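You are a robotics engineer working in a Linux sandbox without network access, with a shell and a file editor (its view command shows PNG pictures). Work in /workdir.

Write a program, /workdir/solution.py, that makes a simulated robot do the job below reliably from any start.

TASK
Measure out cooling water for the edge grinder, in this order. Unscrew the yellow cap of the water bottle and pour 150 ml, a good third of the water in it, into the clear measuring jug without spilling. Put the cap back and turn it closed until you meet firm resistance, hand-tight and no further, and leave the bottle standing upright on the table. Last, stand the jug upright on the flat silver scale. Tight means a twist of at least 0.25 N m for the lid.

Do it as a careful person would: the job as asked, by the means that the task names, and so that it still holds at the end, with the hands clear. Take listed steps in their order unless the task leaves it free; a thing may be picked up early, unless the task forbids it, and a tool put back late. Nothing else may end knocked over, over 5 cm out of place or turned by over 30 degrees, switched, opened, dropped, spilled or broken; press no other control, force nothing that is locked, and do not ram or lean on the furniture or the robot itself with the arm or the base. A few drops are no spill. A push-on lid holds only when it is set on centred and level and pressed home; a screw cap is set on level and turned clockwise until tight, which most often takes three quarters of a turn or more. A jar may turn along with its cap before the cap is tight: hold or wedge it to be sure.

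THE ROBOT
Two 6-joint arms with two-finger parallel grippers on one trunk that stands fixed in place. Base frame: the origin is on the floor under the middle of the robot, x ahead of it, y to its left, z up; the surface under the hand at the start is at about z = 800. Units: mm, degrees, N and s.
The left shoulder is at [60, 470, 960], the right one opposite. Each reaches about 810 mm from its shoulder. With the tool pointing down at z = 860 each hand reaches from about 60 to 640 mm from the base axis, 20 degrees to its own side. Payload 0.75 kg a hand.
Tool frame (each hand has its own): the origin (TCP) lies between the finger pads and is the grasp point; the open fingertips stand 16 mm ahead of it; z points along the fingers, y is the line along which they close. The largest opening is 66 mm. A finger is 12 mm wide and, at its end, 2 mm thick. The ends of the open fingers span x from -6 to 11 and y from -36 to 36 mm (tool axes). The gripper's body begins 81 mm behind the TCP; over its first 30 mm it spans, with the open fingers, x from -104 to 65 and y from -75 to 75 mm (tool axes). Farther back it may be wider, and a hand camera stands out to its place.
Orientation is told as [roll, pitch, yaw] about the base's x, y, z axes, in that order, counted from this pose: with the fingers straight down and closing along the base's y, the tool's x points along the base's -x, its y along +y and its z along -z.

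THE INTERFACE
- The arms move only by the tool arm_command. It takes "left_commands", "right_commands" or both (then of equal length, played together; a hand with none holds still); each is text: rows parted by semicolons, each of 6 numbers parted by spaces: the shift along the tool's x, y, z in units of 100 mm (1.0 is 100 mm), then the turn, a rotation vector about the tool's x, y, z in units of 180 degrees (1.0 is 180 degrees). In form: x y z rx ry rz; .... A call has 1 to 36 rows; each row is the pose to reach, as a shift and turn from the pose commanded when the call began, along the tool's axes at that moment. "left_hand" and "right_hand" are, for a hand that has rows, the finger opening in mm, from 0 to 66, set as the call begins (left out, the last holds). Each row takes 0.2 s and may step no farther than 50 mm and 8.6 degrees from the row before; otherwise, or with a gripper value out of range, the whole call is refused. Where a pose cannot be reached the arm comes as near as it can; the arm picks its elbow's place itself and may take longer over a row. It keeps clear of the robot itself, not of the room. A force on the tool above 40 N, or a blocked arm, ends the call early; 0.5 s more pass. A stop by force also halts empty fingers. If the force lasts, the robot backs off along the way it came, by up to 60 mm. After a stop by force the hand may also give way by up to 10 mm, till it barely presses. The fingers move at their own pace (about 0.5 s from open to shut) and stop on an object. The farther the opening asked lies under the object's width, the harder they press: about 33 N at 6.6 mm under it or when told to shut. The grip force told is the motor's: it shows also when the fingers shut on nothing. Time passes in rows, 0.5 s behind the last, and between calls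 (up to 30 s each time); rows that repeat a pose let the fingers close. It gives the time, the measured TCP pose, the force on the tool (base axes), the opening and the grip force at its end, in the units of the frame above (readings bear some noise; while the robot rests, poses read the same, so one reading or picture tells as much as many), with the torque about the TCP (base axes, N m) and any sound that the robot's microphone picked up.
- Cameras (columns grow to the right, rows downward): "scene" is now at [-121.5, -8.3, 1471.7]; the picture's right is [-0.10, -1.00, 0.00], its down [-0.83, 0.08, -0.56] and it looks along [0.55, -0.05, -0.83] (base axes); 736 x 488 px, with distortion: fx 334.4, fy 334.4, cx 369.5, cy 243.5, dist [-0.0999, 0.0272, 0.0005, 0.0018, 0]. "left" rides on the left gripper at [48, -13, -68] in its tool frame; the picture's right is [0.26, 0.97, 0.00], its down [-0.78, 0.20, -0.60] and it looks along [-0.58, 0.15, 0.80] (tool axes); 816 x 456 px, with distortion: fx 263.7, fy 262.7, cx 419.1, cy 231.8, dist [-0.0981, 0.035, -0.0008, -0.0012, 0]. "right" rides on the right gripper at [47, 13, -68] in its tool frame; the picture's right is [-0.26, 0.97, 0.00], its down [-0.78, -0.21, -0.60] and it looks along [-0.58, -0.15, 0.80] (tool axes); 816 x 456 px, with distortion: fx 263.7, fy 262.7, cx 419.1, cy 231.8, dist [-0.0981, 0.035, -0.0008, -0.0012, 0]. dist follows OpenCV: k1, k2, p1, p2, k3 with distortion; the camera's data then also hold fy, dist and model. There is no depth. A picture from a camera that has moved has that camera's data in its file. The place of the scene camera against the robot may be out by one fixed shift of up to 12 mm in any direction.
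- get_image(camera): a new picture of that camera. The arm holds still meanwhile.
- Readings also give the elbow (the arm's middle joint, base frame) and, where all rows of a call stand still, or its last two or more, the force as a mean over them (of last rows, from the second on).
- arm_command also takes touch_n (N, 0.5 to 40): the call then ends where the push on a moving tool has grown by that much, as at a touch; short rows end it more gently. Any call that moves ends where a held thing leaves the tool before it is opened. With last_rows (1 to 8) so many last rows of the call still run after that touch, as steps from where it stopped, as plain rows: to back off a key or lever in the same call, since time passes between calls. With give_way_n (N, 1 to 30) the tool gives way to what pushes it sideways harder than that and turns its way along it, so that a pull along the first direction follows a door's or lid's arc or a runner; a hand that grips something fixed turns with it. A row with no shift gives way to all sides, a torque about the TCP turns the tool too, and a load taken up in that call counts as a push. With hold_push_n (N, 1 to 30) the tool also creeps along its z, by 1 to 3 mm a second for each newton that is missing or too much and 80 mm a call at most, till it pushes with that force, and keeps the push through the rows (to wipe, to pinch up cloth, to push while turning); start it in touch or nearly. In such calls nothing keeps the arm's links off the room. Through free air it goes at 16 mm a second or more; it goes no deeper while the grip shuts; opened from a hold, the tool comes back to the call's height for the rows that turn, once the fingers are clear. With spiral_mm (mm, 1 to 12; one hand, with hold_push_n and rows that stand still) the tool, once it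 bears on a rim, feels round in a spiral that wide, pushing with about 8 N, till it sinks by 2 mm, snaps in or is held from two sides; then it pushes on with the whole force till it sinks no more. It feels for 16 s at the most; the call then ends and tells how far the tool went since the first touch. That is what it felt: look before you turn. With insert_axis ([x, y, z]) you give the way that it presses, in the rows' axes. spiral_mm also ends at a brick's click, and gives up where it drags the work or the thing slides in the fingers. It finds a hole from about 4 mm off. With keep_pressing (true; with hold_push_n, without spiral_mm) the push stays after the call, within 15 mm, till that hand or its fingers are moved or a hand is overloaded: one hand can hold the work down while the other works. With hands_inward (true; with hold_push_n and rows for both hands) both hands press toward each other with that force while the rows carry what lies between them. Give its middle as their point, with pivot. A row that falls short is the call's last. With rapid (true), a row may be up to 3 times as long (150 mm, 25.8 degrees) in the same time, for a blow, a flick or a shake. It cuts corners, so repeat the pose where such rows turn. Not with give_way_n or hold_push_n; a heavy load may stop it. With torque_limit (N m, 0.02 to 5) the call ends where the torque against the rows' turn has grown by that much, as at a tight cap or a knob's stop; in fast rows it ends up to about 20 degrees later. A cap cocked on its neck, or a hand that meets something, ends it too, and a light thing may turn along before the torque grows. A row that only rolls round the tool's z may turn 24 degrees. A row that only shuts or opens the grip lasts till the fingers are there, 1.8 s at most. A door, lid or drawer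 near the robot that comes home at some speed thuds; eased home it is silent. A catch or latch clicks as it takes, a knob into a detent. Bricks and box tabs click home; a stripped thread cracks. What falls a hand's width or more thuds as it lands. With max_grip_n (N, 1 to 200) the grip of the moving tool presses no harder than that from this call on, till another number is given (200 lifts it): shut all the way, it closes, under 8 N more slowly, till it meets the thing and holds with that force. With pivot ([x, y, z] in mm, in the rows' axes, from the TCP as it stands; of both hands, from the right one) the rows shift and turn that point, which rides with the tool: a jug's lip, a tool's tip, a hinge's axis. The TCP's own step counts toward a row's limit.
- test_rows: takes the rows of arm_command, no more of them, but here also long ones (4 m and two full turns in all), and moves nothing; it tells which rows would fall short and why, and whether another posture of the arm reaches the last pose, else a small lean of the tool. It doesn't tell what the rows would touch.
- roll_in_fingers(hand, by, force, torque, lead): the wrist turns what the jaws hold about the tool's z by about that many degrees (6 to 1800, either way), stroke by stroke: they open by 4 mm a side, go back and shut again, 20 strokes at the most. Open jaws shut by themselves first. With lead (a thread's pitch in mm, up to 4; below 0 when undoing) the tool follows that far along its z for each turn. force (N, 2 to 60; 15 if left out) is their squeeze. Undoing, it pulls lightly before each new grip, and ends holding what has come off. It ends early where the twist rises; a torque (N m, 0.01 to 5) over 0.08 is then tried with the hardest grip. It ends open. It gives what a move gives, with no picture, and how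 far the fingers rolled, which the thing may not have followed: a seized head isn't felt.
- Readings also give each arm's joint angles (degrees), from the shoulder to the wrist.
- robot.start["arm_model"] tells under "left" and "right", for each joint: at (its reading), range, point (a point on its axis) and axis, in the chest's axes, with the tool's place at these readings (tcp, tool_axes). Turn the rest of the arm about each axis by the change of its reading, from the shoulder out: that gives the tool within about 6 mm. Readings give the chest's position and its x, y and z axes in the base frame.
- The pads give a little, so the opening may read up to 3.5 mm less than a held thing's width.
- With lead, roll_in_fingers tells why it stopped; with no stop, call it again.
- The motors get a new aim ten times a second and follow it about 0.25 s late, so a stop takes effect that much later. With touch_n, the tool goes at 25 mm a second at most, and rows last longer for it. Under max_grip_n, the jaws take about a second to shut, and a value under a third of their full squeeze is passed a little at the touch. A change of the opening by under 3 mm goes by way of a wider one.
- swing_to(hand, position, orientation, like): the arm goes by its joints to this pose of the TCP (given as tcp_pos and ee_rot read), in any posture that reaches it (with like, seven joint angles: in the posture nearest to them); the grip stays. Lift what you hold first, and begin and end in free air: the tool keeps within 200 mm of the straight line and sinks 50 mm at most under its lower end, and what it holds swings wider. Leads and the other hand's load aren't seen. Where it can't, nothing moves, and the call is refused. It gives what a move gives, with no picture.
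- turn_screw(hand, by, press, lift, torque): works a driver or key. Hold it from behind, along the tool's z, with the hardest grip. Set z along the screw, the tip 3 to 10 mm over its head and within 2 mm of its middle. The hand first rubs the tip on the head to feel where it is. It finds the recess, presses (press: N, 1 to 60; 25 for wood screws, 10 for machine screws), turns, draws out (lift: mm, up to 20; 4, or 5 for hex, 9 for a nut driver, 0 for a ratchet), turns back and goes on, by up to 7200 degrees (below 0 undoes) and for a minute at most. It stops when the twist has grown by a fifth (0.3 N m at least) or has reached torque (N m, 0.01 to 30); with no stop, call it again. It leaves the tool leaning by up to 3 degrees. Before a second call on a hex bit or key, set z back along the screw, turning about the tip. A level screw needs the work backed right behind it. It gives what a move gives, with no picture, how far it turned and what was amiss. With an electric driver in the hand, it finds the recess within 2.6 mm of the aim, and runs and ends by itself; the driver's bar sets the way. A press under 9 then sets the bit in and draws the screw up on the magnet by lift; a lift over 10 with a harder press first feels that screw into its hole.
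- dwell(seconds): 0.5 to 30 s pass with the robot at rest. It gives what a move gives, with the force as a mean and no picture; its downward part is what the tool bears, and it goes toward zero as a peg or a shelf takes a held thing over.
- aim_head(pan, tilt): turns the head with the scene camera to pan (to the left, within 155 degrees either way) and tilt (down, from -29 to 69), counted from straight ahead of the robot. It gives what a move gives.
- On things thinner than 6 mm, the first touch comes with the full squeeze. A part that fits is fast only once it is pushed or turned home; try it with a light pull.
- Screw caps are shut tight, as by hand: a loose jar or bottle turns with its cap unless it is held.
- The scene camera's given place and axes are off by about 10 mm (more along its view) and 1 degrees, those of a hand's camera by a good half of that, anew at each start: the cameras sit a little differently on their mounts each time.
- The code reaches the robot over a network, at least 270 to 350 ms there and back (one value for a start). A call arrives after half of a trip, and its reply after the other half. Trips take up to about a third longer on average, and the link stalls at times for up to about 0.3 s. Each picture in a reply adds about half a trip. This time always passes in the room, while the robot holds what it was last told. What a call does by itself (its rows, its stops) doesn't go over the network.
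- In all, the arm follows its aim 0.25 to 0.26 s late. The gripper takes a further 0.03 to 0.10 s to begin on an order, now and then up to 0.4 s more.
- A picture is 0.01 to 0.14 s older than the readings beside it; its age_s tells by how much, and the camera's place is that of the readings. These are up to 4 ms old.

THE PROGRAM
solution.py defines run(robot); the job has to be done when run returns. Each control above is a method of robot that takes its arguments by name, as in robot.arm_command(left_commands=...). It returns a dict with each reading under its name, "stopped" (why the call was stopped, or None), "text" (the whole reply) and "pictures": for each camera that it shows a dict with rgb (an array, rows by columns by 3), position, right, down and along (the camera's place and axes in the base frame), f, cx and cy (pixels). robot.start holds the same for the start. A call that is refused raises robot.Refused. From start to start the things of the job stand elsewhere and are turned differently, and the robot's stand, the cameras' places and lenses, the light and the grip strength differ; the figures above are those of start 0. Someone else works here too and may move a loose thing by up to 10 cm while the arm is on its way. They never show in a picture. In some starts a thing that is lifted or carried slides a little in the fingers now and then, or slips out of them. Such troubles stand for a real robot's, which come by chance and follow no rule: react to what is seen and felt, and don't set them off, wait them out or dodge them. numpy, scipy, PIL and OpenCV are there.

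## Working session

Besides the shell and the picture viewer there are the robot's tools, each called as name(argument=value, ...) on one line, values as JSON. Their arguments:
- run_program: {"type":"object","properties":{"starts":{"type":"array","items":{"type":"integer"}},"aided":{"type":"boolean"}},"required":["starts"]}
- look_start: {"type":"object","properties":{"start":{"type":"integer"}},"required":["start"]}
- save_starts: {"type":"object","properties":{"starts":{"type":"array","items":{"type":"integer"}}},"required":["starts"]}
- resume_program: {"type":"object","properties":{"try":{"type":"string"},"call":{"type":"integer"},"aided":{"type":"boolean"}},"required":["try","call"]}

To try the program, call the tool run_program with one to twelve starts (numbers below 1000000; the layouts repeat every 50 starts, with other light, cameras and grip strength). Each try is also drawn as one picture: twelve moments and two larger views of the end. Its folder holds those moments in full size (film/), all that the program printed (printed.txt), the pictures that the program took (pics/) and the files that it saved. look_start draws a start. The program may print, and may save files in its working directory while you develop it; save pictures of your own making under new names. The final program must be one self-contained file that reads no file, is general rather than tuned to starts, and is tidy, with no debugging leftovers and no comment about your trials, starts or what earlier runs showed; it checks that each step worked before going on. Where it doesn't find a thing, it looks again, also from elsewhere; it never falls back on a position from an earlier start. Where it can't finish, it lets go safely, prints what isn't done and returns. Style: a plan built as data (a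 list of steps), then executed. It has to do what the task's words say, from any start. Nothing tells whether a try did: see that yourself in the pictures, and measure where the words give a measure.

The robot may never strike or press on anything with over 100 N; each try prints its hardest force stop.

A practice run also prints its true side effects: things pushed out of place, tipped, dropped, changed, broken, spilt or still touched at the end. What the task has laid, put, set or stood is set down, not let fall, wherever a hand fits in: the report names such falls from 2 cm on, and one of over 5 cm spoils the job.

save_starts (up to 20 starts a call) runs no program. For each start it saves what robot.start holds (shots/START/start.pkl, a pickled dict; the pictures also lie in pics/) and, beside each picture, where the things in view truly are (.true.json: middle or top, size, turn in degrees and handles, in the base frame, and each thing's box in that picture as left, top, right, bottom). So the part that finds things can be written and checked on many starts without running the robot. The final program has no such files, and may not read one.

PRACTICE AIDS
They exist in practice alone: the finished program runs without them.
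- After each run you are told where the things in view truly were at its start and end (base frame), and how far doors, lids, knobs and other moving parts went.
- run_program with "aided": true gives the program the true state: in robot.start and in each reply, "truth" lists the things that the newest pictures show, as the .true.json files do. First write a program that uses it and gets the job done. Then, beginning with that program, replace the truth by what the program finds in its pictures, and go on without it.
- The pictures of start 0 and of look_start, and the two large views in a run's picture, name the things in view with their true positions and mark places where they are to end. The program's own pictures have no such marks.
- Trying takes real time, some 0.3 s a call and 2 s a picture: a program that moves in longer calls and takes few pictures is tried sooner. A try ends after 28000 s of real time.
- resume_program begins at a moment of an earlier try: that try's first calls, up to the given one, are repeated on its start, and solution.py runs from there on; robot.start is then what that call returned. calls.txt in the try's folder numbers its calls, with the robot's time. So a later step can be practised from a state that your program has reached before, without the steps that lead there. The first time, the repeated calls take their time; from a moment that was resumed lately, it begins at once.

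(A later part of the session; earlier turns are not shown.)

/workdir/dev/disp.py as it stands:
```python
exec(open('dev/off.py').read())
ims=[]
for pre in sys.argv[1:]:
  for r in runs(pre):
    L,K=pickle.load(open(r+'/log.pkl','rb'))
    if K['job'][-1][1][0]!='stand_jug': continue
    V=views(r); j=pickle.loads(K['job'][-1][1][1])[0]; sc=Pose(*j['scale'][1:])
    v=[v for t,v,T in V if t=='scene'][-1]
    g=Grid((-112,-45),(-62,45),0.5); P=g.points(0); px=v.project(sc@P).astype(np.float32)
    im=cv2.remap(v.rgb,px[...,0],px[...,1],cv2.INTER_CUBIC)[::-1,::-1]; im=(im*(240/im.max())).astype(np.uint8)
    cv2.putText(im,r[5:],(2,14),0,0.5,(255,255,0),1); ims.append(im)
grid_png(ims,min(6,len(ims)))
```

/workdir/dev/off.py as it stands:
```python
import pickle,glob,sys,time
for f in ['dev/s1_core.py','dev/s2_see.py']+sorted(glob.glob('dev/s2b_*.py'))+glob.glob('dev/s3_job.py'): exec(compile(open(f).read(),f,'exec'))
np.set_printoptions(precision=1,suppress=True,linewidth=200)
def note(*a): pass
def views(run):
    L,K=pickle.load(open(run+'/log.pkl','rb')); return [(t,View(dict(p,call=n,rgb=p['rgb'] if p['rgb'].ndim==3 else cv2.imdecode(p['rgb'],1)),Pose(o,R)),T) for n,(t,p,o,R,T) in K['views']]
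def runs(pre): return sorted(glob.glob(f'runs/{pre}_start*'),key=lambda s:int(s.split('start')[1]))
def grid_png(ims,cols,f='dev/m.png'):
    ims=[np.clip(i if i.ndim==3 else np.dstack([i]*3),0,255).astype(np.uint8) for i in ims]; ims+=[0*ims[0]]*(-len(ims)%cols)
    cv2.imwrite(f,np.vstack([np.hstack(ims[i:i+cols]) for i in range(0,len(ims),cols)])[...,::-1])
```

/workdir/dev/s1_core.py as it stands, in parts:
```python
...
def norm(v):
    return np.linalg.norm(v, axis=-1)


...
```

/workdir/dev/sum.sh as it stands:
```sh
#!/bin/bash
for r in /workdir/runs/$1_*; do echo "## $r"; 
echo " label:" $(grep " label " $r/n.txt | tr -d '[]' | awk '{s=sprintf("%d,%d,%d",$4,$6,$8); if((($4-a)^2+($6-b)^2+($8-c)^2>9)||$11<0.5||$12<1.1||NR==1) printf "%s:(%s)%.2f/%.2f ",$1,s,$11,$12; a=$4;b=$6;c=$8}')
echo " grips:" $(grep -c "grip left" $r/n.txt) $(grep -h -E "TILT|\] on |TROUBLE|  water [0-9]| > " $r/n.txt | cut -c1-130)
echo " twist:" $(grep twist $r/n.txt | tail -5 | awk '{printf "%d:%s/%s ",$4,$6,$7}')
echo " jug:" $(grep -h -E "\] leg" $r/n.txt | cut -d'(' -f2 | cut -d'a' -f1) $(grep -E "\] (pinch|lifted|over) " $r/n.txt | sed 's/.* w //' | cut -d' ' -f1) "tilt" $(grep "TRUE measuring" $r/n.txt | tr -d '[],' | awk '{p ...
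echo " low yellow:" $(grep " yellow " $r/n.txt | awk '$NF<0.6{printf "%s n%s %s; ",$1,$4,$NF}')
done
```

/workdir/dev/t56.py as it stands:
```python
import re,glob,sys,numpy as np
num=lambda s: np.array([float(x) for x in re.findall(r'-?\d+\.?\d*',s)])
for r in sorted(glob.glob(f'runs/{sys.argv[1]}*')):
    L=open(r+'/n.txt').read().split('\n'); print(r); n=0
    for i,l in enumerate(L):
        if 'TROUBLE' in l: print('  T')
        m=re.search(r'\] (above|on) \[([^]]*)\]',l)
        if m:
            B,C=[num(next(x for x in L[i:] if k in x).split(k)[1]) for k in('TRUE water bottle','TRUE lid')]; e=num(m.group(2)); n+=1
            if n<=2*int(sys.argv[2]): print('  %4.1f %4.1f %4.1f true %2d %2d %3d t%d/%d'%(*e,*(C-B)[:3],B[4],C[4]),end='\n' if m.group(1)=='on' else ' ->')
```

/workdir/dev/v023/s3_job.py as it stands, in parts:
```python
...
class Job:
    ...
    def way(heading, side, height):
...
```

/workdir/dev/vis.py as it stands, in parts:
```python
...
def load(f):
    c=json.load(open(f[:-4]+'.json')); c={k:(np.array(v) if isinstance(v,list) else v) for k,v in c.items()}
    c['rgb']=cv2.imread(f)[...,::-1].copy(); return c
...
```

run_program(starts=[5,6,7,9,10,14,50,53,66,68], aided=true)

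```text
start 5: the program ran to its end; ended at 414 s after 174 calls; force stops 0; side effects: none; picture: runs/023_start5/film.png
truly, at the start (base frame, mm): water bottle middle [386.0, 106.0, 906.0], turned 173.0 degrees; measuring jug middle [523.0, -16.0, 872.0], turned -1.0 degrees; bench scale pan top [408.0, -190.0, 818.0], turned -90.0 degrees; lid middle [386.0, 106.0, 1010.0], turned 173.0 degrees; bench scale tare button middle [304.0, -245.0, 819.0], slid to -0.0 (shut 0.0, open 2.0); bench scale middle [390.0, -190.0, 809.0], turned -90.0 degrees; first square of the single glass strip middle [252.0, -347.0, 802.0], turned -91.0 degrees; second square of the single glass strip middle [361.0, -349.0, 802.0], turned -91.0 degrees; top square of the stack middle [625.0, 315.0, 973.0], turned -89.0 degrees; stacked glass square middle [627.0, 315.0, 968.0], turned -90.0 degrees; stacked glass square middle [624.0, 317.0, 963.0], turned -90.0 degrees; stacked glass square middle [624.0, 316.0, 958.0], turned -90.0 degrees
truly, at the end (base frame, mm): water bottle middle [387.0, 106.0, 906.0], turned 171.0 degrees; measuring jug middle [421.0, -183.0, 890.0], turned 4.0 degrees; bench scale pan top [408.0, -190.0, 818.0], turned -90.0 degrees; lid middle [387.0, 106.0, 1010.0], turned -119.0 degrees; first square of the single glass strip middle [252.0, -347.0, 802.0], turned -91.0 degrees; single glass square middle [258.0, -517.0, 802.0], turned -83.0 degrees; second square of the single glass strip middle [361.0, -349.0, 802.0], turned -91.0 degrees; bench scale tare button middle [304.0, -245.0, 819.0], slid to -0.0 (shut 0.0, open 2.0); top square of the stack middle [625.0, 315.0, 973.0], turned -89.0 degrees; stacked glass square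 middle [627.0, 315.0, 968.0], turned -90.0 degrees; stacked glass square middle [624.0, 317.0, 963.0], turned -90.0 degrees; stacked glass square middle [624.0, 316.0, 958.0], turned -90.0 degrees; stacked glass square middle [624.0, 314.0, 953.0], turned -89.0 degrees; stacked glass square middle [624.0, 315.0, 948.0], turned -89.0 degrees; stacked glass square middle [624.0, 315.0, 943.0], turned -89.0 degrees; stacked glass square middle [622.0, 315.0, 938.0], turned -89.0 degrees
truly, parts that move: bench scale tare button slides from 0 (shut) to 2 (open) mm: -0 at the start, -0 to -0 on the way, -0 at the end
cpu 36

start 6: the program ran to its end; ended at 391 s after 168 calls; force stops 0; side effects: none; picture: runs/023_start6/film.png
truly, at the start (base frame, mm): water bottle middle [393.0, 96.0, 906.0], turned -84.0 degrees; measuring jug middle [513.0, -64.0, 872.0], turned -5.0 degrees; bench scale pan top [408.0, -240.0, 818.0], turned -90.0 degrees; lid middle [393.0, 96.0, 1010.0], turned -84.0 degrees; bench scale tare button middle [304.0, -295.0, 819.0], slid to -0.0 (shut 0.0, open 2.0); bench scale middle [390.0, -240.0, 809.0], turned -90.0 degrees; top square of the stack middle [625.0, 265.0, 973.0], turned -89.0 degrees; stacked glass square middle [627.0, 265.0, 968.0], turned -90.0 degrees; stacked glass square middle [624.0, 267.0, 963.0], turned -90.0 degrees; stacked glass square middle [624.0, 266.0, 958.0], turned -90.0 degrees; stacked glass square middle [624.0, 264.0, 953.0], turned -89.0 degrees; stacked glass square middle [624.0, 265.0, 948.0], turned -89.0 degrees; stacked glass square middle [624.0, 265.0, 943.0], turned -89.0 degrees; stacked glass square middle [622.0, 265.0, 938.0], turned -89.0 degrees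; stacked glass square middle [623.0, 265.0, 933.0], turned -89.0 degrees
truly, at the end (base frame, mm): water bottle middle [395.0, 95.0, 906.0], turned -87.0 degrees; measuring jug middle [423.0, -237.0, 890.0], turned -4.0 degrees; bench scale pan top [408.0, -240.0, 818.0], turned -90.0 degrees; lid middle [395.0, 95.0, 1010.0], turned -20.0 degrees; bench scale tare button middle [304.0, -295.0, 819.0], slid to -0.0 (shut 0.0, open 2.0); first square of the single glass strip middle [252.0, -397.0, 802.0], turned -91.0 degrees; second square of the single glass strip middle [361.0, -399.0, 802.0], turned -91.0 degrees; single glass square middle [258.0, -567.0, 802.0], turned -83.0 degrees; bench scale middle [390.0, -240.0, 809.0], turned -90.0 degrees; third square of the single glass strip middle [470.0, -401.0, 802.0], turned -91.0 degrees; top square of the stack middle [625.0, 265.0, 973.0], turned -89.0 degrees; stacked glass square middle [624.0, 267.0, 963.0], turned -90.0 degrees; stacked glass square middle [627.0, 265.0, 968.0], turned -90.0 degrees; stacked glass square middle [624.0, 266.0, 958.0], turned -90.0 degrees; stacked glass square middle [624.0, 264.0, 953.0], turned -89.0 degrees; stacked glass square middle [624.0, 265.0, 948.0], turned -89.0 degrees
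truly, parts that move: bench scale tare button slides from 0 (shut) to 2 (open) mm: -0 at the start, -0 to -0 on the way, -0 at the end
cpu 36

start 7: the program ran to its end; ended at 402 s after 171 calls; force stops 0; side effects: none; picture: runs/023_start7/film.png
truly, at the start (base frame, mm): water bottle middle [427.0, 190.0, 906.0], turned -100.0 degrees; measuring jug middle [414.0, 41.0, 872.0], turned -179.0 degrees; bench scale pan top [458.0, -140.0, 818.0], turned -90.0 degrees; lid middle [427.0, 190.0, 1010.0], turned -100.0 degrees; bench scale tare button middle [354.0, -195.0, 819.0], slid to -0.0 (shut 0.0, open 2.0); bench scale middle [440.0, -140.0, 809.0], turned -90.0 degrees; first square of the single glass strip middle [302.0, -297.0, 802.0], turned -91.0 degrees; second square of the single glass strip middle [411.0, -299.0, 802.0], turned -91.0 degrees
truly, at the end (base frame, mm): water bottle middle [396.0, 246.0, 906.0], turned -97.0 degrees; measuring jug middle [438.0, -141.0, 890.0], turned -175.0 degrees; bench scale pan top [458.0, -140.0, 818.0], turned -90.0 degrees; lid middle [396.0, 246.0, 1010.0], turned -40.0 degrees; single glass square middle [308.0, -467.0, 802.0], turned -83.0 degrees; first square of the single glass strip middle [302.0, -297.0, 802.0], turned -91.0 degrees; second square of the single glass strip middle [411.0, -299.0, 802.0], turned -91.0 degrees; bench scale tare button middle [354.0, -195.0, 819.0], slid to -0.0 (shut 0.0, open 2.0)
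truly, parts that move: bench scale tare button slides from 0 (shut) to 2 (open) mm: -0 at the start, -0 to -0 on the way, -0 at the end
cpu 36

start 9: the program ran to its end; ended at 410 s after 172 calls; force stops 0; side effects: none; picture: runs/023_start9/film.png
truly, at the start (base frame, mm): water bottle middle [505.0, 205.0, 906.0], turned 167.0 degrees; measuring jug middle [475.0, 20.0, 872.0], turned 0.0 degrees; bench scale pan top [408.0, -140.0, 818.0], turned -90.0 degrees; lid middle [505.0, 205.0, 1010.0], turned 166.0 degrees; single glass square middle [258.0, -467.0, 802.0], turned -83.0 degrees; first square of the single glass strip middle [252.0, -297.0, 802.0], turned -91.0 degrees; second square of the single glass strip middle [361.0, -299.0, 802.0], turned -91.0 degrees; top square of the stack middle [625.0, 366.0, 973.0], turned -89.0 degrees; stacked glass square middle [627.0, 365.0, 968.0], turned -90.0 degrees; stacked glass square middle [624.0, 367.0, 963.0], turned -90.0 degrees; stacked glass square middle [624.0, 366.0, 958.0], turned -90.0 degrees; stacked glass square middle [624.0, 364.0, 953.0], turned -89.0 degrees; stacked glass square middle [624.0, 365.0, 948.0], turned -89.0 degrees; stacked glass square middle [624.0, 366.0, 943.0], turned -89.0 degrees; stacked glass square middle [622.0, 365.0, 938.0], turned -89.0 degrees; stacked glass square middle [623.0, 366.0, 933.0], turned -89.0 degrees
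truly, at the end (base frame, mm): water bottle middle [506.0, 203.0, 906.0], turned 166.0 degrees; measuring jug middle [426.0, -135.0, 890.0], turned 5.0 degrees; bench scale pan top [408.0, -140.0, 818.0], turned -90.0 degrees; lid middle [506.0, 203.0, 1010.0], turned -134.0 degrees; single glass square middle [258.0, -467.0, 802.0], turned -83.0 degrees; first square of the single glass strip middle [252.0, -297.0, 802.0], turned -91.0 degrees; second square of the single glass strip middle [361.0, -299.0, 802.0], turned -91.0 degrees; top square of the stack middle [625.0, 366.0, 973.0], turned -89.0 degrees; stacked glass square middle [627.0, 365.0, 968.0], turned -90.0 degrees; stacked glass square middle [624.0, 367.0, 963.0], turned -90.0 degrees; stacked glass square middle [624.0, 366.0, 958.0], turned -90.0 degrees; stacked glass square middle [624.0, 364.0, 953.0], turned -89.0 degrees; stacked glass square middle [624.0, 365.0, 948.0], turned -89.0 degrees; bench scale tare button middle [304.0, -195.0, 819.0], slid to -0.0 (shut 0.0, open 2.0); stacked glass square middle [624.0, 366.0, 943.0], turned -89.0 degrees; stacked glass square middle [622.0, 365.0, 938.0], turned -89.0 degrees
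truly, parts that move: bench scale tare button slides from 0 (shut) to 2 (open) mm: -0 at the start, -0 to -0 on the way, -0 at the end
cpu 37

start 10: the program ran to its end; ended at 487 s after 202 calls; force stops 0; side effects: none; picture: runs/023_start10/film.png
truly, at the start (base frame, mm): water bottle middle [343.0, 173.0, 906.0], turned 21.0 degrees; measuring jug middle [596.0, 97.0, 872.0], turned -16.0 degrees; bench scale pan top [408.0, -90.0, 818.0], turned -90.0 degrees; lid middle [343.0, 173.0, 1010.0], turned 21.0 degrees; single glass square middle [258.0, -417.0, 802.0], turned -83.0 degrees; first square of the single glass strip middle [252.0, -247.0, 802.0], turned -91.0 degrees; second square of the single glass strip middle [361.0, -249.0, 802.0], turned -91.0 degrees; first square of the left glass strip middle [506.0, -588.0, 802.0], turned -90.0 degrees; top square of the stack middle [625.0, 416.0, 973.0], turned -89.0 degrees; stacked glass square middle [627.0, 415.0, 968.0], turned -90.0 degrees; stacked glass square middle [624.0, 417.0, 963.0], turned -90.0 degrees; stacked glass square middle [624.0, 416.0, 958.0], turned -90.0 degrees; stacked glass square middle [624.0, 414.0, 953.0], turned -89.0 degrees; stacked glass square middle [624.0, 415.0, 948.0], turned -89.0 degrees
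truly, at the end (base frame, mm): water bottle middle [338.0, 173.0, 906.0], turned 24.0 degrees; measuring jug middle [425.0, -106.0, 890.0], turned -17.0 degrees; bench scale pan top [408.0, -90.0, 818.0], turned -90.0 degrees; lid middle [338.0, 173.0, 1010.0], turned 86.0 degrees; single glass square middle [258.0, -417.0, 802.0], turned -83.0 degrees; top square of the stack middle [625.0, 416.0, 973.0], turned -89.0 degrees; first square of the single glass strip middle [252.0, -247.0, 802.0], turned -91.0 degrees; stacked glass square middle [627.0, 415.0, 968.0], turned -90.0 degrees; stacked glass square middle [624.0, 417.0, 963.0], turned -90.0 degrees; stacked glass square middle [624.0, 416.0, 958.0], turned -90.0 degrees; second square of the single glass strip middle [361.0, -249.0, 802.0], turned -91.0 degrees; stacked glass square middle [624.0, 414.0, 953.0], turned -89.0 degrees; stacked glass square middle [624.0, 415.0, 948.0], turned -89.0 degrees; stacked glass square middle [624.0, 416.0, 943.0], turned -89.0 degrees; stacked glass square middle [622.0, 415.0, 938.0], turned -89.0 degrees; stacked glass square middle [623.0, 416.0, 933.0], turned -89.0 degrees
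truly, parts that move: bench scale tare button slides from 0 (shut) to 2 (open) mm: -0 at the start, -0 to -0 on the way, -0 at the end
cpu 41

start 14: the program ran to its end; ended at 410 s after 168 calls; force stops 0; side effects: none; picture: runs/023_start14/film.png
truly, at the start (base frame, mm): water bottle middle [494.0, 195.0, 906.0], turned -23.0 degrees; measuring jug middle [475.0, 20.0, 872.0], turned 0.0 degrees; bench scale pan top [408.0, -140.0, 818.0], turned -90.0 degrees; lid middle [494.0, 195.0, 1010.0], turned -23.0 degrees; single glass square middle [258.0, -467.0, 802.0], turned -83.0 degrees; first square of the single glass strip middle [252.0, -297.0, 802.0], turned -91.0 degrees; second square of the single glass strip middle [361.0, -299.0, 802.0], turned -91.0 degrees; top square of the stack middle [625.0, 366.0, 973.0], turned -89.0 degrees; stacked glass square middle [627.0, 365.0, 968.0], turned -90.0 degrees; stacked glass square middle [624.0, 367.0, 963.0], turned -90.0 degrees; stacked glass square middle [624.0, 366.0, 958.0], turned -90.0 degrees; stacked glass square middle [624.0, 364.0, 953.0], turned -89.0 degrees; stacked glass square middle [624.0, 365.0, 948.0], turned -89.0 degrees; third square of the single glass strip middle [470.0, -301.0, 802.0], turned -91.0 degrees; stacked glass square middle [624.0, 366.0, 943.0], turned -89.0 degrees; stacked glass square middle [622.0, 365.0, 938.0], turned -89.0 degrees
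truly, at the end (base frame, mm): water bottle middle [493.0, 198.0, 906.0], turned -22.0 degrees; measuring jug middle [420.0, -136.0, 890.0], turned 9.0 degrees; bench scale pan top [408.0, -140.0, 818.0], turned -90.0 degrees; lid middle [493.0, 198.0, 1010.0], turned 38.0 degrees; single glass square middle [258.0, -467.0, 802.0], turned -83.0 degrees; first square of the single glass strip middle [252.0, -297.0, 802.0], turned -91.0 degrees; second square of the single glass strip middle [361.0, -299.0, 802.0], turned -91.0 degrees; top square of the stack middle [625.0, 366.0, 973.0], turned -89.0 degrees; stacked glass square middle [627.0, 365.0, 968.0], turned -90.0 degrees; stacked glass square middle [624.0, 367.0, 963.0], turned -90.0 degrees; stacked glass square middle [624.0, 366.0, 958.0], turned -90.0 degrees; stacked glass square middle [624.0, 364.0, 953.0], turned -89.0 degrees; bench scale tare button middle [304.0, -195.0, 819.0], slid to -0.0 (shut 0.0, open 2.0); stacked glass square middle [624.0, 365.0, 948.0], turned -89.0 degrees; stacked glass square middle [624.0, 366.0, 943.0], turned -89.0 degrees; stacked glass square middle [622.0, 365.0, 938.0], turned -89.0 degrees
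truly, parts that move: bench scale tare button slides from 0 (shut) to 2 (open) mm: -0 at the start, -0 to -0 on the way, -0 at the end
cpu 36

start 50: the program ran to its end; ended at 415 s after 175 calls; force stops 0; side effects: none; picture: runs/023_start50/film.png
truly, at the start (base frame, mm): water bottle middle [448.0, 159.0, 906.0], turned 11.0 degrees; measuring jug middle [475.0, -30.0, 872.0], turned 0.0 degrees; bench scale pan top [408.0, -190.0, 818.0], turned -90.0 degrees; lid middle [448.0, 159.0, 1010.0], turned 10.0 degrees; bench scale tare button middle [304.0, -245.0, 819.0], slid to -0.0 (shut 0.0, open 2.0); bench scale middle [390.0, -190.0, 809.0], turned -90.0 degrees; first square of the single glass strip middle [252.0, -347.0, 802.0], turned -91.0 degrees; second square of the single glass strip middle [361.0, -349.0, 802.0], turned -91.0 degrees
truly, at the end (base frame, mm): water bottle middle [449.0, 159.0, 906.0], turned 11.0 degrees; measuring jug middle [417.0, -195.0, 890.0], turned 1.0 degrees; bench scale pan top [408.0, -190.0, 818.0], turned -90.0 degrees; lid middle [449.0, 159.0, 1010.0], turned 68.0 degrees; first square of the single glass strip middle [252.0, -347.0, 802.0], turned -91.0 degrees; second square of the single glass strip middle [361.0, -349.0, 802.0], turned -91.0 degrees; bench scale tare button middle [304.0, -245.0, 819.0], slid to -0.0 (shut 0.0, open 2.0); single glass square middle [258.0, -517.0, 802.0], turned -83.0 degrees; top square of the stack middle [625.0, 316.0, 973.0], turned -89.0 degrees; stacked glass square middle [627.0, 315.0, 968.0], turned -90.0 degrees; stacked glass square middle [624.0, 317.0, 963.0], turned -90.0 degrees; third square of the single glass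 strip middle [470.0, -351.0, 802.0], turned -91.0 degrees; stacked glass square middle [624.0, 316.0, 958.0], turned -90.0 degrees; stacked glass square middle [624.0, 314.0, 953.0], turned -89.0 degrees; stacked glass square middle [624.0, 315.0, 948.0], turned -89.0 degrees; stacked glass square middle [624.0, 316.0, 943.0], turned -89.0 degrees
truly, parts that move: bench scale tare button slides from 0 (shut) to 2 (open) mm: -0 at the start, -0 to -0 on the way, -0 at the end
cpu 37

start 53: the program ran to its end; ended at 450 s after 191 calls; force stops 0; side effects: none; picture: runs/023_start53/film.png
truly, at the start (base frame, mm): water bottle middle [347.0, 116.0, 906.0], turned 135.0 degrees; measuring jug middle [514.0, 53.0, 872.0], turned -61.0 degrees; bench scale pan top [408.0, -190.0, 818.0], turned -90.0 degrees; lid middle [347.0, 116.0, 1010.0], turned 135.0 degrees; single glass square middle [258.0, -517.0, 802.0], turned -83.0 degrees; first square of the single glass strip middle [252.0, -347.0, 802.0], turned -91.0 degrees; second square of the single glass strip middle [361.0, -349.0, 802.0], turned -91.0 degrees; top square of the stack middle [625.0, 316.0, 973.0], turned -89.0 degrees; stacked glass square middle [627.0, 315.0, 968.0], turned -90.0 degrees; stacked glass square middle [624.0, 317.0, 963.0], turned -90.0 degrees; stacked glass square middle [624.0, 316.0, 958.0], turned -90.0 degrees; stacked glass square middle [624.0, 314.0, 953.0], turned -89.0 degrees; stacked glass square middle [624.0, 315.0, 948.0], turned -89.0 degrees; stacked glass square middle [624.0, 316.0, 943.0], turned -89.0 degrees; stacked glass square middle [622.0, 315.0, 938.0], turned -89.0 degrees; stacked glass square middle [623.0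, 316.0, 933.0], turned -89.0 degrees
truly, at the end (base frame, mm): water bottle middle [350.0, 116.0, 906.0], turned 138.0 degrees; measuring jug middle [400.0, -211.0, 890.0], turned -103.0 degrees; bench scale pan top [408.0, -190.0, 818.0], turned -90.0 degrees; lid middle [350.0, 116.0, 1010.0], turned -175.0 degrees; first square of the single glass strip middle [252.0, -347.0, 802.0], turned -91.0 degrees; second square of the single glass strip middle [361.0, -349.0, 802.0], turned -91.0 degrees; single glass square middle [258.0, -517.0, 802.0], turned -83.0 degrees; bench scale tare button middle [304.0, -245.0, 819.0], slid to -0.0 (shut 0.0, open 2.0); top square of the stack middle [625.0, 316.0, 973.0], turned -89.0 degrees; stacked glass square middle [627.0, 315.0, 968.0], turned -90.0 degrees; stacked glass square middle [624.0, 317.0, 963.0], turned -90.0 degrees; stacked glass square middle [624.0, 316.0, 958.0], turned -90.0 degrees; third square of the single glass strip middle [470.0, -351.0, 802.0], turned -91.0 degrees; stacked glass square middle [624.0, 314.0, 953.0], turned -89.0 degrees; stacked glass square middle [624.0, 315.0, 948.0], turned -89.0 degrees; stacked glass square middle [624.0, 316.0, 943.0], turned -89.0 degrees
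truly, parts that move: bench scale tare button slides from 0 (shut) to 2 (open) mm: -0 at the start, -0 to -0 on the way, -0 at the end
cpu 40

start 66: the program ran to its end; ended at 414 s after 173 calls; force stops 0; side effects: none; picture: runs/023_start66/film.png
truly, at the start (base frame, mm): water bottle middle [479.0, 151.0, 906.0], turned 79.0 degrees; measuring jug middle [459.0, 26.0, 872.0], turned 4.0 degrees; bench scale pan top [408.0, -140.0, 818.0], turned -90.0 degrees; lid middle [479.0, 151.0, 1010.0], turned 79.0 degrees; bench scale tare button middle [304.0, -195.0, 819.0], slid to -0.0 (shut 0.0, open 2.0); bench scale middle [390.0, -140.0, 809.0], turned -90.0 degrees; first square of the single glass strip middle [252.0, -297.0, 802.0], turned -91.0 degrees; top square of the stack middle [625.0, 365.0, 973.0], turned -89.0 degrees; stacked glass square middle [627.0, 365.0, 968.0], turned -90.0 degrees; stacked glass square middle [624.0, 367.0, 963.0], turned -90.0 degrees; second square of the single glass strip middle [361.0, -299.0, 802.0], turned -91.0 degrees; stacked glass square middle [624.0, 366.0, 958.0], turned -90.0 degrees; stacked glass square middle [624.0, 364.0, 953.0], turned -89.0 degrees; stacked glass square middle [624.0, 365.0, 948.0], turned -89.0 degrees; stacked glass square middle [624.0, 365.0, 943.0], turned -89.0 degrees; stacked glass square middle [622.0, 365.0, 938.0], turned -89.0 degrees
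truly, at the end (base frame, mm): water bottle middle [457.0, 194.0, 906.0], turned 81.0 degrees; measuring jug middle [431.0, -137.0, 890.0], turned 10.0 degrees; bench scale pan top [408.0, -140.0, 818.0], turned -90.0 degrees; lid middle [457.0, 194.0, 1010.0], turned 140.0 degrees; single glass square middle [258.0, -467.0, 802.0], turned -83.0 degrees; first square of the single glass strip middle [252.0, -297.0, 802.0], turned -91.0 degrees; second square of the single glass strip middle [361.0, -299.0, 802.0], turned -91.0 degrees; top square of the stack middle [625.0, 365.0, 973.0], turned -89.0 degrees; stacked glass square middle [627.0, 365.0, 968.0], turned -90.0 degrees; stacked glass square middle [624.0, 367.0, 963.0], turned -90.0 degrees; stacked glass square middle [624.0, 366.0, 958.0], turned -90.0 degrees; bench scale tare button middle [304.0, -195.0, 819.0], slid to -0.0 (shut 0.0, open 2.0); stacked glass square middle [624.0, 364.0, 953.0], turned -89.0 degrees; stacked glass square middle [624.0, 365.0, 948.0], turned -89.0 degrees; stacked glass square middle [624.0, 365.0, 943.0], turned -89.0 degrees; stacked glass square middle [622.0, 365.0, 938.0], turned -89.0 degrees
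truly, parts that move: bench scale tare button slides from 0 (shut) to 2 (open) mm: -0 at the start, -0 to -0 on the way, -0 at the end
cpu 35

start 68: the program ran to its end; ended at 401 s after 168 calls; force stops 0; side effects: none; picture: runs/023_start68/film.png
truly, at the start (base frame, mm): water bottle middle [332.0, 252.0, 906.0], turned 135.0 degrees; measuring jug middle [330.0, 112.0, 872.0], turned -172.0 degrees; bench scale pan top [408.0, -140.0, 818.0], turned -90.0 degrees; lid middle [332.0, 252.0, 1010.0], turned 134.0 degrees; top square of the stack middle [625.0, 366.0, 973.0], turned -89.0 degrees; stacked glass square middle [627.0, 365.0, 968.0], turned -90.0 degrees; stacked glass square middle [624.0, 367.0, 963.0], turned -90.0 degrees; stacked glass square middle [624.0, 366.0, 958.0], turned -90.0 degrees; stacked glass square middle [624.0, 364.0, 953.0], turned -89.0 degrees; stacked glass square middle [624.0, 365.0, 948.0], turned -89.0 degrees; stacked glass square middle [624.0, 366.0, 943.0], turned -89.0 degrees; stacked glass square middle [622.0, 365.0, 938.0], turned -89.0 degrees; stacked glass square middle [623.0, 366.0, 933.0], turned -89.0 degrees; tenth square from the top of the stack middle [623.0, 366.0, 928.0], turned -89.0 degrees; single glass square middle [258.0, -467.0, 802.0], turned -83.0 degrees; stacked glass square middle [622.0, 365.0, 923.0], turned -89.0 degrees
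truly, at the end (base frame, mm): water bottle middle [333.0, 253.0, 906.0], turned 144.0 degrees; measuring jug middle [391.0, -142.0, 890.0], turned -174.0 degrees; bench scale pan top [408.0, -140.0, 818.0], turned -90.0 degrees; lid middle [333.0, 253.0, 1010.0], turned -155.0 degrees; single glass square middle [258.0, -467.0, 802.0], turned -83.0 degrees; first square of the single glass strip middle [252.0, -297.0, 802.0], turned -91.0 degrees; top square of the stack middle [625.0, 366.0, 973.0], turned -89.0 degrees; second square of the single glass strip middle [361.0, -299.0, 802.0], turned -91.0 degrees; stacked glass square middle [627.0, 365.0, 968.0], turned -90.0 degrees; stacked glass square middle [624.0, 367.0, 963.0], turned -90.0 degrees; stacked glass square middle [624.0, 366.0, 958.0], turned -90.0 degrees; stacked glass square middle [624.0, 364.0, 953.0], turned -89.0 degrees; stacked glass square middle [624.0, 365.0, 948.0], turned -89.0 degrees; stacked glass square middle [624.0, 366.0, 943.0], turned -89.0 degrees; stacked glass square middle [622.0, 365.0, 938.0], turned -89.0 degrees; stacked glass square middle [623.0, 366.0, 933.0], turned -89.0 degrees
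truly, parts that move: bench scale tare button slides from 0 (shut) to 2 (open) mm: -0 at the start, -0 to -0 on the way, -0 at the end
cpu 36
```

```bash
cd /workdir; python3 dev/t56.py 023 12 | paste -s | sed 's/runs/\n/g'; dev/sum.sh 023 | grep -v twist | cut -c1-300; cat runs/023*/printed.txt | grep -v cpu; python3 dev/disp.py 023
```

```text
/023_start10	   0.3  0.4 14.1 true  1  0 118 t1/1 ->   0.0 -0.3  2.8 true  1 -1 106 t0/1	
/023_start14	   0.2 -0.3 13.6 true -1  0 116 t1/1 ->  -0.1  0.3  3.1 true -2  0 106 t1/1	
/023_start5	   0.2  0.8 12.4 true -1  1 113 t1/1 ->   1.0 -0.0  5.8 true  0  0 106 t0/0	
/023_start50	   0.6  1.4 13.5 true  0  3 118 t1/2 ->   0.4  0.2  1.8 true -1  2 107 t1/1	
/023_start53	   0.0 -0.0 15.1 true  0 -1 117 t0/0 ->   0.3 -0.1  4.3 true -1 -1 107 t1/1	
/023_start6	   0.3 -0.3 14.5 true  1  1 117 t1/1 ->   0.4 -0.1  4.7 true  0  0 107 t0/0	
/023_start66	   0.5  0.9 14.7 true  0  2 116 t0/2 ->   0.0 -0.6  4.5 true  0  0 107 t0/0	
/023_start68	   0.1  0.4 15.0 true  1  1 119 t0/1 ->   0.3 -1.2  2.6 true  0 -1 107 t0/1	
/023_start7	  -0.9 -0.2 15.8 true -1 -1 117 t1/0 ->   1.2 -0.2  4.5 true -1 -2 106 t1/1	
/023_start9	   0.3  0.6 15.4 true  0  1 119 t0/2 ->   0.5  0.4  2.8 true -1  1 106 t1/1
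## /workdir/runs/023_start10
 label: 45:(32,4,-5)0.40/1.12 68:(11,-4,0)0.92/1.84 105:(16,-4,0)0.88/1.90
 grips: 2 [120 297] TILT 85.02 85.03 85.03 [144 356] on [ 0. -0.3 2.8] [175 422] water 36 58.99
 jug: 'left', 50, 1, 0, 0, 5.8 3.5 3.5 tilt 2@800 6@839 7@815 0@818
 low yellow: [38 n5 0.48; [60 n5 0.56;
## /workdir/runs/023_start14
 label: 46:(3,-2,0)0.84/1.73 131:(1,-1,-3)0.88/1.87
 grips: 1 [89 224] TILT 85.16 85.16 85.16 [110 273] on [-0.1 0.3 3.1] [143 349] water 36 56.79
 jug: 'right', 60, -1, -24, 0, 3.0 3.0 3.0 tilt 3@797 3@844 3@815 0@818
 low yellow: [38 n5 0.54; [99 n2 0.52; [101 n2 0.54;
## /workdir/runs/023_start5
 label: 45:(-1,0,-1)0.94/2.01 73:(5,-3,-1)0.94/1.83
 grips: 1 [95 233] TILT 85.13 85.13 85.13 [116 281] on [ 1. -0. 5.8] [147 349] water 36 54.99
 jug: 'right', 60, -1, -24, 0, 3.5 3.5 3.5 tilt 5@796 5@841 5@814 0@818
 low yellow: [38 n5 0.58;
## /workdir/runs/023_start50
 label: 46:(2,0,-1)0.88/1.81
 grips: 1 [94 230] TILT 85.15 85.15 85.15 [118 285] on [0.4 0.2 1.8] [150 356] water 36 56.67
 jug: 'right', 75, -1, -12, 0, 2.4 2.4 2.4 tilt 0@800 1@842 0@818 0@818
 low yellow: [38 n5 0.52;
## /workdir/runs/023_start53
 label: 47:(0,0,0)0.92/1.84 98:(13,-3,1)0.93/1.97
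 grips: 1 [91 219] TILT 85.1 85.1 85.1 [111 266] on [ 0.3 -0.1 4.3] [142 333] water 35 46.13
 jug: 'left', 35, 1, -12, 0, 'right', 75, 1, 36, 0, 10.6 10.6 10.6 2.5 2.5 2.5 tilt 1@799 1@840 2@817 0@818 1@818 1@842 0@818 0@818
 low yellow: [38 n5 0.48;
## /workdir/runs/023_start6
 label: 45:(2,-2,0)0.90/1.96 131:(9,-4,-2)0.94/1.78
 grips: 1 [87 208] TILT 85.02 85.02 85.02 [111 264] on [ 0.4 -0.1 4.7] [143 332] water 36 57.78
 jug: 'right', 75, -1, -24, 0, 3.6 3.6 3.2 tilt 3@797 2@843 3@816 0@818
 low yellow:
## /workdir/runs/023_start66
 label: 47:(4,0,0)0.91/1.87 52:(2,2,-2)0.93/1.76 76:(4,0,0)0.95/1.85
 grips: 1 [97 236] TILT 85.16 85.17 85.16 [114 277] on [ 0. -0.6 4.5] [148 354] water 36 57.54
 jug: 'right', 60, 1, 0, 0, 3.6 3.6 3.6 tilt 5@798 5@843 5@815 0@818
 low yellow:
## /workdir/runs/023_start68
 label: 45:(-1,0,0)0.85/1.79
 grips: 1 [94 228] TILT 85.09 85.09 85.09 [111 271] on [ 0.3 -1.2 2.6] [143 341] water 36 52.12
 jug: 'right', 75, -1, -24, 0, 2.7 2.7 2.7 tilt 2@800 2@841 2@817 0@818
 low yellow:
## /workdir/runs/023_start7
 label: 46:(2,-2,0)0.88/1.64
 grips: 1 [92 222] TILT 85.36 85.36 85.36 [113 270] on [ 1.2 -0.2 4.5] [146 344] water 36 56.07
 jug: 'right', 60, -1, -24, 0, 3.1 3.1 3.1 tilt 3@799 3@845 3@816 0@818
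 low yellow: [38 n5 0.58;
## /workdir/runs/023_start9
 label: 45:(0,0,0)0.90/1.96 104:(4,-6,0)0.93/1.92
 grips: 1 [94 228] TILT 85.27 85.27 85.26 [115 279] on [0.5 0.4 2.8] [147 352] water 36 57.41
 jug: 'right', 60, -1, -24, 0, 3.2 3.2 3.2 tilt 3@799 3@847 3@817 0@818
 low yellow: [38 n5 0.52;
```

View /workdir/dev/m.png

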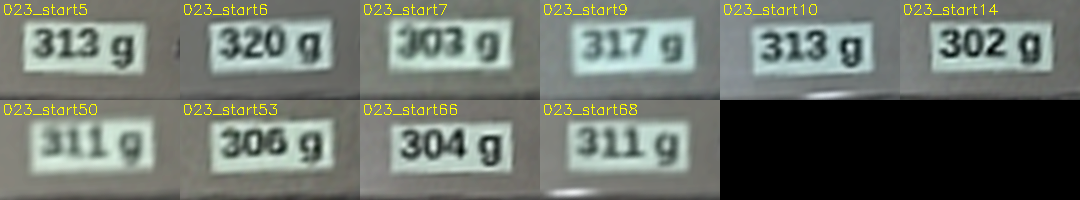

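```bash
cd /workdir; python3 dev/disp.py 016 017 018 019; cat dev/off.py
```

```text
import pickle,glob,sys,time
for f in ['dev/s1_core.py','dev/s2_see.py']+sorted(glob.glob('dev/s2b_*.py'))+glob.glob('dev/s3_job.py'): exec(compile(open(f).read(),f,'exec'))
np.set_printoptions(precision=1,suppress=True,linewidth=200)
def note(*a): pass
def views(run):
    L,K=pickle.load(open(run+'/log.pkl','rb')); return [(t,View(dict(p,call=n,rgb=p['rgb'] if p['rgb'].ndim==3 else cv2.imdecode(p['rgb'],1)),Pose(o,R)),T) for n,(t,p,o,R,T) in K['views']]
def runs(pre): return sorted(glob.glob(f'runs/{pre}_start*'),key=lambda s:int(s.split('start')[1]))
def grid_png(ims,cols,f='dev/m.png'):
    ims=[np.clip(i if i.ndim==3 else np.dstack([i]*3),0,255).astype(np.uint8) for i in ims]; ims+=[0*ims[0]]*(-len(ims)%cols)
    cv2.imwrite(f,np.vstack([np.hstack(ims[i:i+cols]) for i in range(0,len(ims),cols)])[...,::-1])
```

View /workdir/dev/m.png

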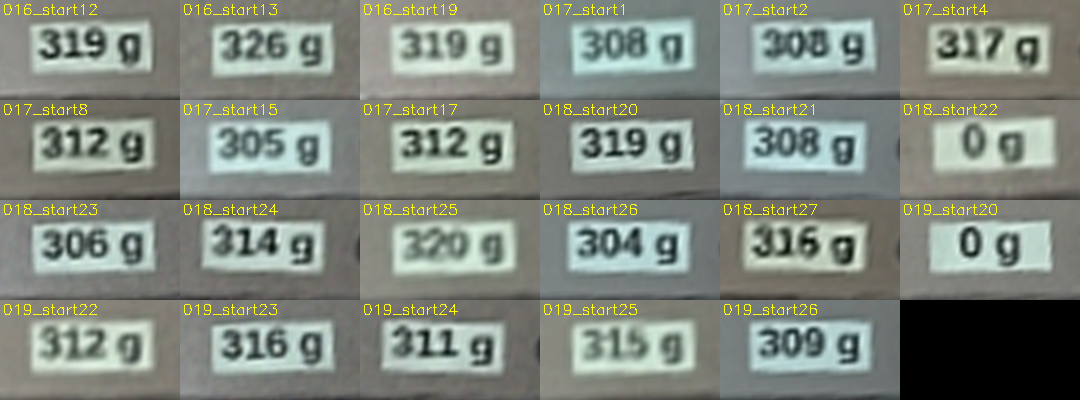

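```bash
cd /workdir && cat > dev/t60.py <<'EOF'
import re,numpy as np
np.set_printoptions(precision=2,suppress=True,linewidth=200)
A={'017':{1:308,2:308,4:317,8:312,15:305,17:312},'018':{20:319,21:308,23:306,24:314,25:320,26:304,27:316},'019':{22:312,23:316,24:311,25:315,26:309},'021':{13:305,20:309,23:313,24:306,26:306},'022':{22:312,23:316,25:310,54:310,63:301},'023':{5:313,6:320,7:303,9:317,10:313,14:302,50:311,53:306,66:304,68:311}}
num=lambda s: np.array([float(x) for x in re.findall(r'-?\d+\.?\d*',s.replace('float64',''))])
R=[]
for p in A:
  for s,g in A[p].items():
    L=open(f'runs/{p}_start{s}/n.txt').read().split('\n'); i=[k for k,l in enumerate(L) if 'TILT' in l][-1]
    t=np.array([num(l) for l in L[:i] if '] tilt' in l]); way=num([l for l in L[:i] if 'pour way' in l][-1])[2:]
    lab=[num(l)[2:8] for l in L[:i] if ' label ' in l]; cal=num([l for l in L if 'calib' in l][-1])[2:]
    R.append([g-160,t[-1,3],t[:,3].max(),t[0,3],t[-1,1]-t[0,1],way[0],way[1],*lab[-1][[0,1,2,4,5]],*cal[[3,4,11,13,19]]])
    print(p,'%2d'%s,np.array(R[-1]))
R=np.array(R); print(np.corrcoef(R.T)[0], R[:,0].mean(),R[:,0].std())
EOF
python3 dev/t60.py
```

```text
017  1 [148.    85.    85.    84.99   8.     1.     0.     2.6    0.8   -2.6   -0.3    0.1   -0.     0.6    1.     0.1    0.2 ]
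017  2 [148.    85.03  85.09  85.09   9.     1.     0.     3.7    1.7   -0.9   -1.7    0.2   -0.3    0.3   -3.9   -0.    -0.3 ]
017  4 [157.    85.14  85.14  84.85  10.     1.     0.    12.2    1.7   -4.    -1.3   -0.1   -0.8   -0.    -1.3   -0.    -0.6 ]
017  8 [152.    85.12  85.22  85.22   9.     1.     0.     2.7    1.3   -2.1   -1.     0.1    0.2   -0.1    1.3    0.2   -0.4 ]
017 15 [145.    85.03  85.03  85.02   9.     1.     0.     1.6    0.9    2.7    0.9   -0.2   -0.5    0.1   -1.1   -0.3    0.3 ]
017 17 [152.   85.2  85.2  84.9  10.    1.    0.    2.3   1.9   5.9  -2.4   1.7  -0.3   0.4  -2.6  -0.2  -0.5]
018 20 [159.    85.16  85.19  85.19   8.     1.     0.     6.5    1.4   -1.    -0.6   -0.3   -0.1   -0.5    1.7    0.3   -0.5 ]
018 21 [148.    85.05  85.05  85.04   8.     1.     0.     1.3    1.2   -0.8    0.3   -0.     0.6    0.7    0.8    0.1   -0.  ]
018 23 [146.    85.12  85.12  84.86  10.     1.     0.    -0.4    1.2   -0.7   -0.2    0.1   -0.8    0.1   -1.7    0.1    0.6 ]
018 24 [154.    85.27  85.37  84.77  10.     1.     0.     7.4    0.6   -3.5   -0.4   -0.3    0.5    0.1    2.6    0.2    0.5 ]
018 25 [160.    85.38  85.38  84.98  19.     1.     0.    -2.2    1.8   -4.1    0.4    0.2   -0.6    0.3   -1.3    0.1    0.4 ]
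018 26 [144.    85.01  85.08  85.08   9.     1.     0.     1.     1.3   -1.    -0.    -0.2    0.4   -0.8    2.5   -0.    -0.4 ]
018 27 [156.    85.01  85.01  85.01   9.     1.     0.     2.1    1.3   -1.9   -1.3   -0.3    0.     0.    -0.4    0.1    0.1 ]
019 22 [152.    85.23  85.23  84.86  10.     1.     0.    -0.7    0.5   -0.4   -0.7    0.2   -0.2   -0.5   -4.8   -0.2   -0.2 ]
019 23 [156.    85.13  85.13  85.12   8.     1.     0.     0.2    1.6   -1.    -2.4   -0.1   -0.8    0.1   -2.2    0.2    0.9 ]
019 24 [151.    85.17  85.29  84.77  10.     1.     0.     0.4    0.8   -3.    -1.8   -0.3    0.6    0.1    2.7    0.3    0.5 ]
019 25 [155.    85.26  85.26  85.26   9.     1.     0.    -1.5    1.8   -3.4    0.1    0.1   -0.6    0.4   -1.1    0.     0.2 ]
019 26 [149.    85.18  85.18  85.18   8.     1.     0.     3.3    0.8   -2.5   -0.8   -0.2    0.5   -0.7    2.4   -0.1   -0.5 ]
021 13 [145.    85.17  85.17  84.73  11.    -1.    15.     2.     1.    -1.1    0.2   -0.     0.2   -0.8    1.2    0.3    0.1 ]
021 20 [149.    84.99  85.09  85.09   9.     1.     0.     3.2    1.4   -1.    -0.8    0.1   -0.1   -0.5    1.8    0.1   -0.7 ]
021 23 [153.    84.95  84.96  84.96   9.     1.     0.     7.3    0.4   -4.6   -3.4    0.1   -0.7    0.1   -1.8   -0.2    0.4 ]
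021 24 [146.    85.2   85.2   84.76  10.     1.     0.     0.3    1.2   -1.2   -0.3   -0.1    0.5    0.1    2.7    0.3    0.7 ]
021 26 [146.    85.09  85.09  84.92  11.     1.     0.    14.9    1.1   -4.3   -0.2   -0.2    0.4   -0.7    2.5    0.2   -0.5 ]
022 22 [152.    85.09  85.13  85.01  20.     1.   -15.     5.7    0.4   -2.5    0.6   -0.    -0.2   -0.5   -4.9   -0.    -0.3 ]
022 23 [156.    85.08  85.08  84.88  11.     1.     0.     9.2    1.3   -2.8    0.9   -0.3   -0.7    0.1   -1.8    0.     0.3 ]
022 25 [150.    85.    85.08  85.08   9.     1.     0.    -0.7    1.8   -3.9    0.9    0.1   -0.6    0.3   -1.1    0.1    0.4 ]
022 54 [150.    85.09  85.09  85.09   9.     1.     0.     5.5    1.8   -1.    -1.     0.1    0.7    0.3   -1.3    0.3   -0.6 ]
022 63 [141.    85.19  85.19  84.82  10.    -1.    15.     2.5    0.9   -1.7    0.6   -0.1    0.3   -1.     1.4   -0.     0.1 ]
023  5 [153.    85.13  85.18  85.18   9.     1.     0.     5.7    1.6   -3.7   -0.2   -0.4   -0.2   -1.     4.2    0.2    0.7 ]
023  6 [160.    85.02  85.22  84.75  11.     1.   -30.     5.8    0.5   -3.2   -0.6   -0.3    0.3    0.1   -0.2   -0.2    0.1 ]
023  7 [143.    85.36  85.36  85.36   8.     1.    30.     2.2    0.9   -2.6   -0.1    0.1   -0.2    0.6   -1.6   -0.1    0.7 ]
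023  9 [157.    85.27  85.27  85.2    9.     1.     0.     2.5    0.4   -2.7   -1.6   -0.4    0.     1.2   -1.1   -0.1   -0.2 ]
023 10 [153.    85.02  85.03  85.    19.     1.     0.    16.1    2.1   -4.8    0.2   -0.     0.3   -0.6   -3.9    0.1   -0.5 ]
023 14 [142.    85.16  85.16  85.06   8.     1.     0.     3.4    1.4   -2.8   -0.6   -0.2   -0.7    0.5   -2.    -0.3   -0.1 ]
023 50 [151.    85.15  85.15  84.9   11.     1.     0.     5.1    1.    -0.7    0.4   -0.3   -0.5    0.6   -1.    -0.1    0.1 ]
023 53 [146.   85.1  85.1  85.1   8.    1.    0.   -0.1   0.8  -1.1  -0.2  -0.3   0.4   0.6   0.4  -0.7   0.8]
023 66 [144.    85.16  85.16  84.96  14.     1.     0.     4.2    0.     0.6   -0.9   -0.4    0.8   -0.2    0.7   -0.5   -0.2 ]
023 68 [151.    85.09  85.18  85.09   9.     1.   -30.    -1.4    1.6    0.1   -0.3   -0.1   -0.2    0.5   -3.5    0.2    0.4 ]
[ 1.    0.08  0.2   0.02  0.22  0.35 -0.43  0.17  0.19 -0.28 -0.25 -0.01 -0.28  0.15 -0.18  0.23 -0.04] 150.52631578947367 5.019629060027943
```

```bash
cd /workdir && cat > dev/t61.py <<'EOF'
import pickle,glob,sys,numpy as np
for r in sorted(sum((glob.glob(f'runs/{p}_*') for p in sys.argv[1:]),[])):
    L,K=pickle.load(open(r+'/log.pkl','rb')); last={}; steps=[(n,s) for n,(s,d) in K['job']]; out=[]
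    for i,e in enumerate(L):
        st=[s for n,s in steps if n<=i][-1]
        for t in e['truth']:
            c=np.array(t.get('centre',t.get('top',[0,0,0])),float); n=t['name']
            if n in last and np.linalg.norm(c-last[n])>12 and (n=='measuring jug' and st!='stand_jug' or n=='water bottle' and st in('find_things','check_water','stand_jug') or 'scale' in n or n=='water bottle' and st=='take_bottle' and abs(c[2]-906)<2 and abs(last[n][2]-906)<2 or n=='measuring jug' and abs(c[2]-872)<2 and abs(last[n][2]-872)<2 and np.linalg.norm(c-last[n])>25): out.append((i,st,n,(c-last[n]).tolist()))
            last[n]=c
    if out: print(r,out)
EOF
python3 dev/t61.py 015 016 017 018 019 021 022 023
```

```text
runs/016_start8 [(40, 'take_bottle', 'measuring jug', [-79.0, -37.0, 0.0])]
runs/023_start68 [(41, 'take_bottle', 'measuring jug', [-19.0, -50.0, 0.0])]
```

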